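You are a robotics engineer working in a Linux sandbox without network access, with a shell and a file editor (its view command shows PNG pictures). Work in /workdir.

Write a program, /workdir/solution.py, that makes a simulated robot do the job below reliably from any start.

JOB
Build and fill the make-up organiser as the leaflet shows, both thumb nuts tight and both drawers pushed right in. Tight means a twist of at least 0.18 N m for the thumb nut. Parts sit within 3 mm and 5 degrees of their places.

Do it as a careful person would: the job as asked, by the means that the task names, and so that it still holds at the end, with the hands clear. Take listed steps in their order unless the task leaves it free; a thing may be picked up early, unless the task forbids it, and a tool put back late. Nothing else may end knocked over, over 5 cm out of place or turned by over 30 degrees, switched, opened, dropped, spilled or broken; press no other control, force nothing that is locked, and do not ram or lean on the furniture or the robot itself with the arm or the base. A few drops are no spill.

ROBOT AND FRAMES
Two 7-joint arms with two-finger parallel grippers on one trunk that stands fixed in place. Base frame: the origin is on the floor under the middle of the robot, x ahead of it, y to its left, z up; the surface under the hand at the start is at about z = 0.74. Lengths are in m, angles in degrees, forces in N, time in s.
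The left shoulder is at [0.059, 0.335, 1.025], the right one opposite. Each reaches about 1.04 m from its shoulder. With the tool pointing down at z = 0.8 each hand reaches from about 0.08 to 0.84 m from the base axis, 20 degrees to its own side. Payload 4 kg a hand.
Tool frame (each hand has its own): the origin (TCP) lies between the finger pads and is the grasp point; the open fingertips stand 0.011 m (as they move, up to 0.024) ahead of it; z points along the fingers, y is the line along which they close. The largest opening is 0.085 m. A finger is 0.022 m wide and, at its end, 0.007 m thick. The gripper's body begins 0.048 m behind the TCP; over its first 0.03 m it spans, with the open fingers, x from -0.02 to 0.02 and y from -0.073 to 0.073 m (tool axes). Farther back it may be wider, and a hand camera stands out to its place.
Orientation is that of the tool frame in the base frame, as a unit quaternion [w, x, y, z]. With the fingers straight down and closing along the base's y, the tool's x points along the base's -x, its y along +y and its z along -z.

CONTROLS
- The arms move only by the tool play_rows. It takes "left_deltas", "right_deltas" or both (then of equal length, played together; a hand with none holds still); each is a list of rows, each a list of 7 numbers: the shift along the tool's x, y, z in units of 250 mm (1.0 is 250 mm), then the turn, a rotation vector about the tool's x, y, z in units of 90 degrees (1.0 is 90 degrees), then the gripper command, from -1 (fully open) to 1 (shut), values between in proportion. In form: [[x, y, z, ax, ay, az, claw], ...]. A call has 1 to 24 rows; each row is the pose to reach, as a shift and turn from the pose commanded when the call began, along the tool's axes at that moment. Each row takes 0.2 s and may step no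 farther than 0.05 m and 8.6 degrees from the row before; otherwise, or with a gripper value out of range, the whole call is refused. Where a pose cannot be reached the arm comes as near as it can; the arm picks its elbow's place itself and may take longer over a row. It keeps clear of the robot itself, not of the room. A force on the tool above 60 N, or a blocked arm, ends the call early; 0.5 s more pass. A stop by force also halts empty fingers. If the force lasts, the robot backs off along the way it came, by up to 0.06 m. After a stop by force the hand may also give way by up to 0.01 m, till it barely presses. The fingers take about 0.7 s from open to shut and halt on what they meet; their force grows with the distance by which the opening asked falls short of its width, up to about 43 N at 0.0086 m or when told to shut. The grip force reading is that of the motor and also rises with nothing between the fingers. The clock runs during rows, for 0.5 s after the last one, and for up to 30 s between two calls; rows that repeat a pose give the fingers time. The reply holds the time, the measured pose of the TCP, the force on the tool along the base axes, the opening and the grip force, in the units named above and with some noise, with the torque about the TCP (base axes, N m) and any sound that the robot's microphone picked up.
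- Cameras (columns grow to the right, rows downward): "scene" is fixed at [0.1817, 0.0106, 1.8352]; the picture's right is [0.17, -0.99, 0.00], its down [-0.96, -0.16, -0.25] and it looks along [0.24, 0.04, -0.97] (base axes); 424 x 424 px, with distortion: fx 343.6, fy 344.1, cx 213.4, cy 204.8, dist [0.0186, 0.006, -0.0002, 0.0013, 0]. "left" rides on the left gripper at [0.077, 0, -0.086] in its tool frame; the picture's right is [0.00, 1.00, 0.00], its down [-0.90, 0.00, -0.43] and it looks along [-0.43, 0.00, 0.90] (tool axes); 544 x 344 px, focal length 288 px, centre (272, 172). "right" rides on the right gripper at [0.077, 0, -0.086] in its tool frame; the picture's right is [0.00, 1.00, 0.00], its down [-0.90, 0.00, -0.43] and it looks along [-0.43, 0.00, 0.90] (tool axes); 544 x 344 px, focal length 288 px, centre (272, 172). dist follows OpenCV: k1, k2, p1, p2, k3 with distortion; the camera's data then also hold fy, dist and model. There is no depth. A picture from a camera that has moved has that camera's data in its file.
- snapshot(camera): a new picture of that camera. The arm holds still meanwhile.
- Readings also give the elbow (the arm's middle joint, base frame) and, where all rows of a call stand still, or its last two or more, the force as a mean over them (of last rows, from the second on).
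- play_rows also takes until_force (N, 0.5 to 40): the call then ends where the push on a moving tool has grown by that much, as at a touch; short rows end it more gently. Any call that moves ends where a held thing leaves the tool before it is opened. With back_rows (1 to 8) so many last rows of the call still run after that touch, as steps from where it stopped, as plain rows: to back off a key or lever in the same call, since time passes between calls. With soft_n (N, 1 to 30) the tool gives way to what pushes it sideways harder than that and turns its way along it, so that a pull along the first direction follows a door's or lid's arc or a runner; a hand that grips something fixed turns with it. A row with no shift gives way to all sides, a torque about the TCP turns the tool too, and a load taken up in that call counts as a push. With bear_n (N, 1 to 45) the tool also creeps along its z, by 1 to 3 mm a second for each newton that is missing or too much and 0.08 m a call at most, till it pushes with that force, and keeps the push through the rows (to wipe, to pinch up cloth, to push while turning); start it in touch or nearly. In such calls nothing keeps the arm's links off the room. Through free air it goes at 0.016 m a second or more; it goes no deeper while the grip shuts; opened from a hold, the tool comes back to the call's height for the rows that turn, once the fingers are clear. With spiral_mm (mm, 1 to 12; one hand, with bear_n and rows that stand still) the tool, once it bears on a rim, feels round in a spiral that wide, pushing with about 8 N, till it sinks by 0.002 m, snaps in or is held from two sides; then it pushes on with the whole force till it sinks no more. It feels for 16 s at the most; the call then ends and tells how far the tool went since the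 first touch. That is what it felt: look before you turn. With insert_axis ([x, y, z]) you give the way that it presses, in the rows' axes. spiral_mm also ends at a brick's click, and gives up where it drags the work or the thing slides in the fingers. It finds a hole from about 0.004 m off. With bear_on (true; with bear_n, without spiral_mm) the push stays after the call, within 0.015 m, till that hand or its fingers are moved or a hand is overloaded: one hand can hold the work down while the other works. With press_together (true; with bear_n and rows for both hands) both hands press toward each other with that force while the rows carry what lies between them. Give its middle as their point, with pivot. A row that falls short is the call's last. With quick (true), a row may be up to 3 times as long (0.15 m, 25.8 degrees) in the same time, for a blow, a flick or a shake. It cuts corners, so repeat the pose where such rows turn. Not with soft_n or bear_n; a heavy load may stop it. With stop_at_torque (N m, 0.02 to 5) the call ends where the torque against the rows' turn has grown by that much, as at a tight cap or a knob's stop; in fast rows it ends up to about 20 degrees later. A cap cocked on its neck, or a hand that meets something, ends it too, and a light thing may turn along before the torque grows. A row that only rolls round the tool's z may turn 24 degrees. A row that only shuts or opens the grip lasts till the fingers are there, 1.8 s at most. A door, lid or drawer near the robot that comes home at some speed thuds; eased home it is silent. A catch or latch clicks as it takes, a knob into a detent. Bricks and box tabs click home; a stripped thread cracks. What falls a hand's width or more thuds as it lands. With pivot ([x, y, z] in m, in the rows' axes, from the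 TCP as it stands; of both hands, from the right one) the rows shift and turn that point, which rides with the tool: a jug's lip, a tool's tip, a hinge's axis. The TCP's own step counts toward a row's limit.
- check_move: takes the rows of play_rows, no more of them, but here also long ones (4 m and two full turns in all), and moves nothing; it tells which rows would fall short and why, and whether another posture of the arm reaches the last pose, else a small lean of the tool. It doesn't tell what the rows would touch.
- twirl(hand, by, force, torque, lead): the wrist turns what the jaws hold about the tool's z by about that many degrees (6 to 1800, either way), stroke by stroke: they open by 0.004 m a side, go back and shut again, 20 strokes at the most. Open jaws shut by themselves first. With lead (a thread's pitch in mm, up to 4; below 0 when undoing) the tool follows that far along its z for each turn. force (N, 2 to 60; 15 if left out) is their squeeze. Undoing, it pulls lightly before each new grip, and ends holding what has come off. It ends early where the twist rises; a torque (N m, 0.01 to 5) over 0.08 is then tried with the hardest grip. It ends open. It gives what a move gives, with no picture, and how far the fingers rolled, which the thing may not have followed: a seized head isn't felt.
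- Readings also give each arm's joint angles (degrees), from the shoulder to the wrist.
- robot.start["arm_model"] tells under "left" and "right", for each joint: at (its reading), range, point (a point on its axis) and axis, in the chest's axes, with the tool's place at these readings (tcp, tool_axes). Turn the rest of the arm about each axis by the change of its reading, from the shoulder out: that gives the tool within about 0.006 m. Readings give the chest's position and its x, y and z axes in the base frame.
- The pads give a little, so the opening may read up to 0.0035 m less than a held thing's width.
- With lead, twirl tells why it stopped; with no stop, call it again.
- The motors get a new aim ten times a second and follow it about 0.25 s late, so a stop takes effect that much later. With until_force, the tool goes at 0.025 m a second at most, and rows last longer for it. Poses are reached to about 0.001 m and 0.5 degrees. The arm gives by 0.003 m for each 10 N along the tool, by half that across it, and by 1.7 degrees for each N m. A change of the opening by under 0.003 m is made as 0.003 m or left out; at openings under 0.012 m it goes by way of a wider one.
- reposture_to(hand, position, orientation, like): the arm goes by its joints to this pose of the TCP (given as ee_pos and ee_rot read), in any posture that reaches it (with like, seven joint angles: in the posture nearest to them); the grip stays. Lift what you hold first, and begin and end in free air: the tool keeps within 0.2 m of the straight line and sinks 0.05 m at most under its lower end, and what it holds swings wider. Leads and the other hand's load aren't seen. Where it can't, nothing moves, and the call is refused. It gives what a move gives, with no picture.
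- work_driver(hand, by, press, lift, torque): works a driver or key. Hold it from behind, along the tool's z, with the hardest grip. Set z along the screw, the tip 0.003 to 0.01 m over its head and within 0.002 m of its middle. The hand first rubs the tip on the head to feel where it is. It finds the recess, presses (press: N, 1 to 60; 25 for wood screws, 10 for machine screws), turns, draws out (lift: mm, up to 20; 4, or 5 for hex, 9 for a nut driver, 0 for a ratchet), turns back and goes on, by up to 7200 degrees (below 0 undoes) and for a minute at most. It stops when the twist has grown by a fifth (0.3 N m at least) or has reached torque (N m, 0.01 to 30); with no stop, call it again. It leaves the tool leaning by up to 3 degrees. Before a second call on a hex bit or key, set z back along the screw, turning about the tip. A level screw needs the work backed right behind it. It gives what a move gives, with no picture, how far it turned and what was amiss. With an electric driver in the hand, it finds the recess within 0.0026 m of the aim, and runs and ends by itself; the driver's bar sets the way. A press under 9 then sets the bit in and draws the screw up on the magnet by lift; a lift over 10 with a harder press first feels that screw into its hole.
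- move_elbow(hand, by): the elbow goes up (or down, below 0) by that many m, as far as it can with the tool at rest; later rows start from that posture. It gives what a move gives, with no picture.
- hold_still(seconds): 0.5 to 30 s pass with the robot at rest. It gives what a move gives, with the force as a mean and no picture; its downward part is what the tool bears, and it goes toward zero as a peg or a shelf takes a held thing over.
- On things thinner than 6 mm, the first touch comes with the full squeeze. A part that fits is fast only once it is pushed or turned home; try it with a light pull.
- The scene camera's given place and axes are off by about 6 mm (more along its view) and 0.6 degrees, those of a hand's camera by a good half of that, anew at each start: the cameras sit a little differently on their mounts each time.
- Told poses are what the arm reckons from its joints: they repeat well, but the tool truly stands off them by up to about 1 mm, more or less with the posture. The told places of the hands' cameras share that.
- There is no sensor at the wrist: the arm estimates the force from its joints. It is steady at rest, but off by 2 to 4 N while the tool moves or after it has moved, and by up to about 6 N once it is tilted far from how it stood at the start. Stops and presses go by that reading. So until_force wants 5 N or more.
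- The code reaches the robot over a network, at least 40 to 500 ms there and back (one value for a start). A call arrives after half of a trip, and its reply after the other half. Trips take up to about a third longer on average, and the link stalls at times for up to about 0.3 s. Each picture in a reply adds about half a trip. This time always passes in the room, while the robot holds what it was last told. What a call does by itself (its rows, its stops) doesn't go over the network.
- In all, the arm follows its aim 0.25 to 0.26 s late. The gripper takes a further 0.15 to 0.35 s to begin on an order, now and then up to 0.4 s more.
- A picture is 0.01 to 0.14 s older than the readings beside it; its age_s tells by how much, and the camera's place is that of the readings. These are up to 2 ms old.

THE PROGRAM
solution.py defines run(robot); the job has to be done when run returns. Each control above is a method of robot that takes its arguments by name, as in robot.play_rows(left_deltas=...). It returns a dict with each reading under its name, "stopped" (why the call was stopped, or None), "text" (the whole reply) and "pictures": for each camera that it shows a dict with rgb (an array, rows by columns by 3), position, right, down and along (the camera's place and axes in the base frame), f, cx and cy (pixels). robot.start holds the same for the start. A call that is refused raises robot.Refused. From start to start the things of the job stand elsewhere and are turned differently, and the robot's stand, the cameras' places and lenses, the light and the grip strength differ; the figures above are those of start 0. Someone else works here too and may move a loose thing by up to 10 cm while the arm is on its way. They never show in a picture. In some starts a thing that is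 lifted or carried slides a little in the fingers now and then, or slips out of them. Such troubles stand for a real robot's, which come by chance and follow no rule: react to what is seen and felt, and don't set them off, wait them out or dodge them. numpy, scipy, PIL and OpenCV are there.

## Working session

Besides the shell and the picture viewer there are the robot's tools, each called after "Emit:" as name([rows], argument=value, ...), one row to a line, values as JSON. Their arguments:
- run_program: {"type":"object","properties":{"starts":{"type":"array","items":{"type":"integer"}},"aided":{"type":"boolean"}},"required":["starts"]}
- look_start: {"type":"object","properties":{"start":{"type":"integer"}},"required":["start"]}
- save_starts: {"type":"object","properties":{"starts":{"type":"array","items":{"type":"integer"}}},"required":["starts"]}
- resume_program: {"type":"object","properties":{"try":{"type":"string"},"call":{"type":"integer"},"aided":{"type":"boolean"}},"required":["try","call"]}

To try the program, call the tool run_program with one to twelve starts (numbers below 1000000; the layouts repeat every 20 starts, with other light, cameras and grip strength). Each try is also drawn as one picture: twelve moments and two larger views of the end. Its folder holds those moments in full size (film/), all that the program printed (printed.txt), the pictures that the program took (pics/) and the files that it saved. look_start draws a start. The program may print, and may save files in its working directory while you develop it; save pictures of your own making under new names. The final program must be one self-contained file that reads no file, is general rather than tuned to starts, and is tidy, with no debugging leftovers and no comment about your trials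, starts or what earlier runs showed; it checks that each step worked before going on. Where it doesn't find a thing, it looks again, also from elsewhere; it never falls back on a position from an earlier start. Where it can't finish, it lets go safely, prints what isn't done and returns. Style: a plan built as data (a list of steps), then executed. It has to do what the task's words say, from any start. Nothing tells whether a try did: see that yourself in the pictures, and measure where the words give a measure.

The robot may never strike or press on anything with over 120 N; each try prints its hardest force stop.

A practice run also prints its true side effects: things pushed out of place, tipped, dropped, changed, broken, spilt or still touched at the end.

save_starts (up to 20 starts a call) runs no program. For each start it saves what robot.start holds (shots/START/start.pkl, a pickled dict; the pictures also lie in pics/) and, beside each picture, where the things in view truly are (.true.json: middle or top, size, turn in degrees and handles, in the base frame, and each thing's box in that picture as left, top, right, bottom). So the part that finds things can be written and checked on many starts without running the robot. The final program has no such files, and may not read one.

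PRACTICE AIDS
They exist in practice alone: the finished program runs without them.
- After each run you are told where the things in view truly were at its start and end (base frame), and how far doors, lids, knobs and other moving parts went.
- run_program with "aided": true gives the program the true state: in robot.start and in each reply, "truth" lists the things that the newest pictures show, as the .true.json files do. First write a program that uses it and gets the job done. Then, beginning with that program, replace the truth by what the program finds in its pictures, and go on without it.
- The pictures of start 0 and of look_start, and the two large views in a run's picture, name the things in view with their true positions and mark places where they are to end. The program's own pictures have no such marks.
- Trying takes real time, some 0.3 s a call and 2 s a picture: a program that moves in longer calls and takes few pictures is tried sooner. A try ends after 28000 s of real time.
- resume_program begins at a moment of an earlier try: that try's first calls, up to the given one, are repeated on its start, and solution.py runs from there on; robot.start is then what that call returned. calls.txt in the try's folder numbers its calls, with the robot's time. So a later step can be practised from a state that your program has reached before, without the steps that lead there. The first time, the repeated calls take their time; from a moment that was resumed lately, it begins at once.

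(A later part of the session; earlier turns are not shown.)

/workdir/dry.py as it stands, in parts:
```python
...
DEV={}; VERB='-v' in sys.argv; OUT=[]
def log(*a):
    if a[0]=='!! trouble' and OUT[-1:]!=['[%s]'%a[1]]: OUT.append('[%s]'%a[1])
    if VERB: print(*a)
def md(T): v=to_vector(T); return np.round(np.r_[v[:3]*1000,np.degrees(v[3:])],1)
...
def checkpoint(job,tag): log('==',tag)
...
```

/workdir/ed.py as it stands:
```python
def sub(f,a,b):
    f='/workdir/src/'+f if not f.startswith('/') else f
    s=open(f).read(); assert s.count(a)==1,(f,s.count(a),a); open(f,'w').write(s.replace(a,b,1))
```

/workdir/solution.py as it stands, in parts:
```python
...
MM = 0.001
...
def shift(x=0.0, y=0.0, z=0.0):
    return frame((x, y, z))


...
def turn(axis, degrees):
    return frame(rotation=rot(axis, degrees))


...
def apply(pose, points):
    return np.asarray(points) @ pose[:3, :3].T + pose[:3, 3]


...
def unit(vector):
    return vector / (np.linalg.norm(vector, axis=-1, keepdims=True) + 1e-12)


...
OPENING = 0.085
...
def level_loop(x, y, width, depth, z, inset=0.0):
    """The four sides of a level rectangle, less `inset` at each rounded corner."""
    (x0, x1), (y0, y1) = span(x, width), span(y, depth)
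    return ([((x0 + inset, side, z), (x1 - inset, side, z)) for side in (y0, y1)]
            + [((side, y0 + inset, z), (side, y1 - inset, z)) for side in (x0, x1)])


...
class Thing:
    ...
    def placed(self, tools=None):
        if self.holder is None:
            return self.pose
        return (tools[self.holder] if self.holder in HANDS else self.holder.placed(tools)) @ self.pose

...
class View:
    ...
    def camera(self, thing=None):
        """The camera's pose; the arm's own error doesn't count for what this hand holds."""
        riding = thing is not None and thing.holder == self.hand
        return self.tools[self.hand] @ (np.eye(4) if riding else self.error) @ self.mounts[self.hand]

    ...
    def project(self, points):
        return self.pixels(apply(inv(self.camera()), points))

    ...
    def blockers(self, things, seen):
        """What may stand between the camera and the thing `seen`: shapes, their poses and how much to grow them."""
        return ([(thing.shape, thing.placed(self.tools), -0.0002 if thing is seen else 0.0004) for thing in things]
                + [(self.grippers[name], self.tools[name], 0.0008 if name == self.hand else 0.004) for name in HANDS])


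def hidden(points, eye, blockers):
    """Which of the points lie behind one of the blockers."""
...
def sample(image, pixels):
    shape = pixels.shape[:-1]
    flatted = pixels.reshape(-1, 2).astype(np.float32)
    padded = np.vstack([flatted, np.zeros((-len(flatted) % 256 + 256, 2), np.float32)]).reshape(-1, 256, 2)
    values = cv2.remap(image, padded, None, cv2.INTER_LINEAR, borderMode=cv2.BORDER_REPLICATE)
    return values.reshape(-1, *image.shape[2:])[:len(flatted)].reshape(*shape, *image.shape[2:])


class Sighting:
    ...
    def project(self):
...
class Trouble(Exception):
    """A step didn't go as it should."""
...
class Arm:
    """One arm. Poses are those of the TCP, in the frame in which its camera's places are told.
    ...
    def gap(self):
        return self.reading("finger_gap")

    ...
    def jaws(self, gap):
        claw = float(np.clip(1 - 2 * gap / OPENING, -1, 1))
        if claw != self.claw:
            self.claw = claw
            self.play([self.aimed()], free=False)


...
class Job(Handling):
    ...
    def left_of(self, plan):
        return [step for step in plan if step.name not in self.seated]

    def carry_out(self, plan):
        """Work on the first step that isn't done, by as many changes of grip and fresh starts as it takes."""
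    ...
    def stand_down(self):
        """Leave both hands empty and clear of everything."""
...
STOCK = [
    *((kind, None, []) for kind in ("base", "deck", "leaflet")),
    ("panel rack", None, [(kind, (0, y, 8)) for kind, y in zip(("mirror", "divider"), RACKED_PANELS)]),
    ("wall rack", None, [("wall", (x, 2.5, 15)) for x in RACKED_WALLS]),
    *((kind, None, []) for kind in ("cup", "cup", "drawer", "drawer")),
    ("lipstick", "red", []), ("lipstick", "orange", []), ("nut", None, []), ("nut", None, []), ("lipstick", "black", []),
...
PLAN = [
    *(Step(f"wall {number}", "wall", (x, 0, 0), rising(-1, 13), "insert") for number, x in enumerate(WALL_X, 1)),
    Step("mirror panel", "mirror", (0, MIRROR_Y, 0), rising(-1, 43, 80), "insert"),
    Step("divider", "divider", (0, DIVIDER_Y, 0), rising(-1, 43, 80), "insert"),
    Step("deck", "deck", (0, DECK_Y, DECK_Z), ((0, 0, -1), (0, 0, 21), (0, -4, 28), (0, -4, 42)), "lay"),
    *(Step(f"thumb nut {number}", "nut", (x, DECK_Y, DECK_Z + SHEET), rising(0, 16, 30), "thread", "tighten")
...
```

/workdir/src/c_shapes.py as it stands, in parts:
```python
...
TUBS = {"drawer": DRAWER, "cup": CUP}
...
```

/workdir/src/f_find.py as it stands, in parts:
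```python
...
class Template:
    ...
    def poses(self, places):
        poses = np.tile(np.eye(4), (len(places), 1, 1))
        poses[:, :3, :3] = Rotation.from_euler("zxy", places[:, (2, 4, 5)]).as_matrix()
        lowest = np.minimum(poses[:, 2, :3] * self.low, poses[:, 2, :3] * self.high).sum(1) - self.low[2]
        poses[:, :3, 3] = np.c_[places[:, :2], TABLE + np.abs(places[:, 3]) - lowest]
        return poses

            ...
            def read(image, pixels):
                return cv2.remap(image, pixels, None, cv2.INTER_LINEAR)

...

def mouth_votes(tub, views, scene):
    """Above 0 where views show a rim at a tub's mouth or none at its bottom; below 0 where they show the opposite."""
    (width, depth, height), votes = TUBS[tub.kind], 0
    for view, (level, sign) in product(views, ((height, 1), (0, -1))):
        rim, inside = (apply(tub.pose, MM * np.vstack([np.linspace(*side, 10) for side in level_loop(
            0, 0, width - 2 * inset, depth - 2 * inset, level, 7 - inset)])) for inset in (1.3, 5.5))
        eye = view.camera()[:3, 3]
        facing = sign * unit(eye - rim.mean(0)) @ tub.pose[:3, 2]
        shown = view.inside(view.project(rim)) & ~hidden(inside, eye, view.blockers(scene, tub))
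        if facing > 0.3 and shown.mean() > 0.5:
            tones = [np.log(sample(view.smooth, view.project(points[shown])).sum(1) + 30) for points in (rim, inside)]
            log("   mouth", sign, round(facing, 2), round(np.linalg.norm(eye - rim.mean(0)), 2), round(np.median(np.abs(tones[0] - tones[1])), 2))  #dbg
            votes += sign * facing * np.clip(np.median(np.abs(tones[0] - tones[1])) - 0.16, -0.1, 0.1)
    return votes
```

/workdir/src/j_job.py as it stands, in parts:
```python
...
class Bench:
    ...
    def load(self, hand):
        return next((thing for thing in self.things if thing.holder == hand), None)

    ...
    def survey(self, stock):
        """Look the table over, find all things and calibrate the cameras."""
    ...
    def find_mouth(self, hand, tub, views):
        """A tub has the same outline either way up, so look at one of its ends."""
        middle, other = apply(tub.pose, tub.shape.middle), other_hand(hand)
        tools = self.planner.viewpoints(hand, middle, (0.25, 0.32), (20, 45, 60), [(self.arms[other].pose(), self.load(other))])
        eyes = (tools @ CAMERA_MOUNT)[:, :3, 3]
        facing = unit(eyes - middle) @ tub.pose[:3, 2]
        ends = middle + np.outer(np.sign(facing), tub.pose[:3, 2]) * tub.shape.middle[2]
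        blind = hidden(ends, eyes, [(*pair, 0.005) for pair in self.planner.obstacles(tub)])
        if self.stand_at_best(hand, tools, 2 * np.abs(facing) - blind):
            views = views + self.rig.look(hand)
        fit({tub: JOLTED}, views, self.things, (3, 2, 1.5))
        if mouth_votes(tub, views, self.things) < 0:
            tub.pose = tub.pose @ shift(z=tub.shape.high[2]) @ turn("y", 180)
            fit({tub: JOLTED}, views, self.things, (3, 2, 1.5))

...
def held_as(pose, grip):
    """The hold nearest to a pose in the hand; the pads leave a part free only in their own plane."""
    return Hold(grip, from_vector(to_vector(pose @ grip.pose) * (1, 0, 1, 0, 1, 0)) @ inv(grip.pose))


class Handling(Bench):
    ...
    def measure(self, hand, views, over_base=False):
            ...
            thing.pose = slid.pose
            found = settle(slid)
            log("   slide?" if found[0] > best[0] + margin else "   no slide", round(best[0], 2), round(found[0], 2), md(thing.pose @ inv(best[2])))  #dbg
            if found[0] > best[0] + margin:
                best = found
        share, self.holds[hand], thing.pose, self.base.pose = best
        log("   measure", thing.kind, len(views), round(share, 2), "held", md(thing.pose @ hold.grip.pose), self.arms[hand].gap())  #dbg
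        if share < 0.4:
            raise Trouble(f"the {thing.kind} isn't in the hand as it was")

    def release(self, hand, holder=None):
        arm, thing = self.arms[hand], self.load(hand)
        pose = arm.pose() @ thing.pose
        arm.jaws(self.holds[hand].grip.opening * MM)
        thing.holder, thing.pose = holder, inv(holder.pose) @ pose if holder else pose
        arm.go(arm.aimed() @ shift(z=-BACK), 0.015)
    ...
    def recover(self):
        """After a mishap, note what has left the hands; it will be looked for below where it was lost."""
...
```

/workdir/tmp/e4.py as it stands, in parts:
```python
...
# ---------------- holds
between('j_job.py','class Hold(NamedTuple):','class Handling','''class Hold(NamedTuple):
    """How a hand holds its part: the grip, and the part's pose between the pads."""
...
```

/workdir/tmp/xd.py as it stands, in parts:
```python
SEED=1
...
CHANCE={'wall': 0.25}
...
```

```bash
cd /workdir && python - <<'E'
from ed import sub
s=open('src/f_find.py').read()
s=s[:s.index('def mouth_votes')]+'''def mouth_votes(tub, views, scene):
    """Above 0 where views show a bright rim at a tub's mouth or none at its bottom; below 0 where they show the opposite."""
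    (width, depth, height), votes = TUBS[tub.kind], 0
    for view, (level, sign) in product(views, ((height, 1), (0, -1))):
        pose, eye = tub.placed(view.tools), view.camera()[:3, 3]
        rim, inside = (apply(pose, MM * np.vstack([np.linspace(*side, 10) for side in level_loop(
            0, 0, width - 2 * inset, depth - 2 * inset, level, 7 - inset)])) for inset in (1.3, 5.5))
        facing = sign * unit(eye - rim.mean(0)) @ pose[:3, 2]
        shown = view.inside(view.project(rim)) & ~hidden(inside, eye, view.blockers(scene, tub))
        if facing > 0.3 and shown.mean() > 0.4:
            tones = [np.log(sample(view.smooth, view.project(points[shown])).sum(1) + 30) for points in (rim, inside)]
            log("   mouth", sign, round(facing, 2), round(np.linalg.norm(eye - rim.mean(0)), 2), round(sign * pose[2, 2], 1), np.percentile(tones[0] - tones[1], (25, 50, 75)))  #dbg
            votes += sign * facing ** 2 * np.clip(np.median(tones[0] - tones[1]) - 0.1, -0.2, 0.2)
    return votes


def upturn(tub):
    """The change of pose that swaps a tub's mouth and bottom."""
    return shift(z=tub.shape.high[2]) @ turn("y", 180)
'''
open('src/f_find.py','w').write(s)
sub('j_job.py','tub.pose = tub.pose @ shift(z=tub.shape.high[2]) @ turn("y", 180)','tub.pose = tub.pose @ upturn(tub)')
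sub('j_job.py','''            raise Trouble(f"the {thing.kind} isn't in the hand as it was")
''','''            raise Trouble(f"the {thing.kind} isn't in the hand as it was")
        if thing.kind in TUBS and thing in self.strays and abs(thing.placed(views[0].tools)[2, 2]) > 0.7:
            if mouth_votes(thing, views, self.things) < -0.05:
                thing.pose = thing.pose @ upturn(thing)
                self.holds[hand] = held_as(thing.pose, hold.grip._replace(pose=upturn(thing) @ hold.grip.pose))
                raise Trouble(f"the {thing.kind} is the other way up")
''')
E
cat > x7.py <<'E'
# practice harness: opens the jaws during a carry
_play = Arm.play
def play(self, poses, free=True, **options):
    job = DEV['job']; thing = job.load(self.hand); rnd = DEV.get('rnd')
    if rnd and thing and free and not options and len(poses) > 5 and self.claw == 1 and thing not in DEV['dropped']:
        DEV['dropped'].append(thing)
        if rnd.random() < CHANCE.get(thing.kind, 0):
            k = int(rnd.integers(2, max(len(poses) - 4, 3)))
            _play(self, poses[:k], False)
            self.claw = max(-1.0, 1 - 2 * (self.gap() + 0.014) / OPENING)
            _play(self, np.concatenate([poses[k:k + 4], poses[k:k + 4][-1:]]), False)
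            log('!! DROP', thing.kind, md(self.pose() @ thing.pose)); self.jaws(0)
            raise Trouble('dropped on purpose')
    return _play(self, poses, free, **options)
Arm.play = play
def script(job):
    DEV['rnd'] = np.random.default_rng(int(abs(job.rig.readings['left_joint angles'][0] * 10)) + SEED); DEV['dropped'] = []
    job.recover()
    if job.base is None: job.survey(STOCK)
    plan = list(PLAN)
    for _ in range(4):
        try:
            job.carry_out(plan); checkpoint(job, 'end'); break
        except Trouble as e:
            step = job.left_of(plan)[0]; log('!! FAILED', step.name, e); print(step.name, repr(e)); plan.remove(step); job.stand_down()
            if step.kind == 'deck': plan = [s for s in plan if s.kind != 'nut']
    job.stand_down()
E
cat > mkdrop.py <<'E'
import sys,os
open('tmp/xd.py','w').write(f'SEED={int(sys.argv[1])}\nCHANCE=dict({sys.argv[2]})\n'+open('x7.py').read()); os.system('python mk.py tmp/xd.py '+' '.join(sys.argv[3:]))
E
cat mk.py; python mkdrop.py 1 'nut=.6,drawer=.5,cup=.7,lipstick=.15,wall=.06,divider=.2,deck=.2,mirror=.1'; tail -40 solution.py | head -12; OMP_NUM_THREADS=1 python dry.py 022_start34:76 020_start15:72
```

```text
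"""mk.py [experiment.py] [resume=TRY:CALL]  -> solution.py (dev build); mk.py final -> final build"""
import sys,glob,pickle,base64,zlib,re
src=''.join(open(f).read() for f in sorted(glob.glob('/workdir/src/*.py')))
args=sys.argv[1:]
if args==['final']:
    out='\n'.join(l for l in src.split('\n') if not l.rstrip().endswith('#dbg'))
    out=re.sub(r'\n{3,}(?=    )','\n\n',out)
else:
    out=src+open('/workdir/exp_lib.py').read()
    state=None
    for a in args:
        if a.startswith('resume='):
            run,call=a[7:].split(':'); S=pickle.load(open(glob.glob(f'/workdir/runs/{run}*')[0]+'/states.pkl','rb'))
            state=S[int(call)]; state['call']=int(call); print('resume at',state['tag'])
    out+='STATE = %r\n'%(base64.b64encode(zlib.compress(pickle.dumps(state))).decode())
    out+=open('/workdir/exp_main.py').read()
    for a in args:
        if a.endswith('.py'): out+=open(a).read()
open('/workdir/solution.py','w').write(out); compile(out,'solution.py','exec')
        job.carry_out(PLAN)
        checkpoint(job, 'end')
    except Trouble as e:
        log(traceback.format_exc()); print(job.left_of(PLAN)[0].name, repr(e))
    job.stand_down()
def run(robot):
    job = make_job(robot)
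    try: script(job)
    except Exception as e:
        log(traceback.format_exc()); print(repr(e))
    save()
SEED=1
022_start34:76 Lwa Lwa Lwa Lwa Rmi Rdi Lde Rnu (down) Lnu Rnu Ldr Ldr Rcu Rcu Rli Rli Rli 26s/690s
020_start15:72 Lwa (over) Rwa Lwa Lwa Lwa Rmi Rdi Rde Rnu Rnu (down) Lnu Ldr (down) Rdr Ldr (down) Ldr Rcu Rcu Rli Rli Rli 23s/781s
```

```bash
cd /workdir && ls && wc -l src/*.py && cat mkdrop.py x7.py && cat ev.sh lg.sh
```

```text
__pycache__
dev_kin.py
devlib.py
dry.py
dump.py
ed.py
ev.sh
exp_lib.py
exp_main.py
lg.sh
mk.py
mkdrop.py
mont.py
mv.py
pics
rect.py
runs
shots
solution.py
src
start0
summ.py
t1.py
t10.py
t11.py
t12.py
t13.py
t14.py
t15.py
t16.py
t17.py
t18.py
t19.py
t2.py
t20.py
t21.py
t22.py
t23.py
t24.py
t25.py
t26.py
t27.py
t28.py
t29.py
t3.py
t30.py
t31.py
t32.py
t33.py
t34.py
t35.py
t36.py
t37.py
t38.py
t39.py
t4.py
t40.py
t41.py
t42.py
t43.py
t44.py
t45.py
t46.py
t47.py
t48.py
t49.py
t5.py
t50.py
t51.py
t52.py
t53.py
t54.py
t55.py
t56.py
t57.py
t58.py
t59.py
t6.py
t60.py
t7.py
t8.py
t9.py
tmp
vw.py
x1.py
x2.py
x3.py
x4.py
x5.py
x6.py
x7.py
    94 src/a_geom.py
    62 src/b_arm.py
   298 src/c_shapes.py
   262 src/d_fit.py
   164 src/e_rig.py
   288 src/f_find.py
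   147 src/g_grips.py
   321 src/h_plan.py
   445 src/j_job.py
   461 src/k_fitting.py
    41 src/z_main.py
  2583 total
import sys,os
open('tmp/xd.py','w').write(f'SEED={int(sys.argv[1])}\nCHANCE=dict({sys.argv[2]})\n'+open('x7.py').read()); os.system('python mk.py tmp/xd.py '+' '.join(sys.argv[3:]))
# practice harness: opens the jaws during a carry
_play = Arm.play
def play(self, poses, free=True, **options):
    job = DEV['job']; thing = job.load(self.hand); rnd = DEV.get('rnd')
    if rnd and thing and free and not options and len(poses) > 5 and self.claw == 1 and thing not in DEV['dropped']:
        DEV['dropped'].append(thing)
        if rnd.random() < CHANCE.get(thing.kind, 0):
            k = int(rnd.integers(2, max(len(poses) - 4, 3)))
            _play(self, poses[:k], False)
            self.claw = max(-1.0, 1 - 2 * (self.gap() + 0.014) / OPENING)
            _play(self, np.concatenate([poses[k:k + 4], poses[k:k + 4][-1:]]), False)
            log('!! DROP', thing.kind, md(self.pose() @ thing.pose)); self.jaws(0)
            raise Trouble('dropped on purpose')
    return _play(self, poses, free, **options)
Arm.play = play
def script(job):
    DEV['rnd'] = np.random.default_rng(int(abs(job.rig.readings['left_joint angles'][0] * 10)) + SEED); DEV['dropped'] = []
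    job.recover()
    if job.base is None: job.survey(STOCK)
    plan = list(PLAN)
    for _ in range(4):
        try:
            job.carry_out(plan); checkpoint(job, 'end'); break
        except Trouble as e:
            step = job.left_of(plan)[0]; log('!! FAILED', step.name, e); print(step.name, repr(e)); plan.remove(step); job.stand_down()
            if step.kind == 'deck': plan = [s for s in plan if s.kind != 'nut']
    job.stand_down()
#!/bin/bash
# ev.sh RUN...: notable events
for r in "$@"; do for d in runs/$r*; do echo "#### $d $(grep -c spiral $d/log.txt) spirals; $(grep checkpoint $d/log.txt | tail -1)"; grep -E '!!|doubt|refind|still there|slide\?|short|thud|crack|sound|Error|left the|heard' $d/log.txt | sed -e 's/  */ /g' -e 's/\[ /[/g' | cut -c1-${W:-170} | head -${N:-14}; done; done
#!/bin/bash
# lg.sh RUN [from-pattern]
cat runs/$1*/log.txt | sed -n "/${2:-.}/,\$p" | grep -v 'note play_rows .*force on the tool changed' | grep -v 'note move_elbow' | sed -e 's/  */ /g' -e 's/\[ /[/g' | cut -c1-${W:-230}
```

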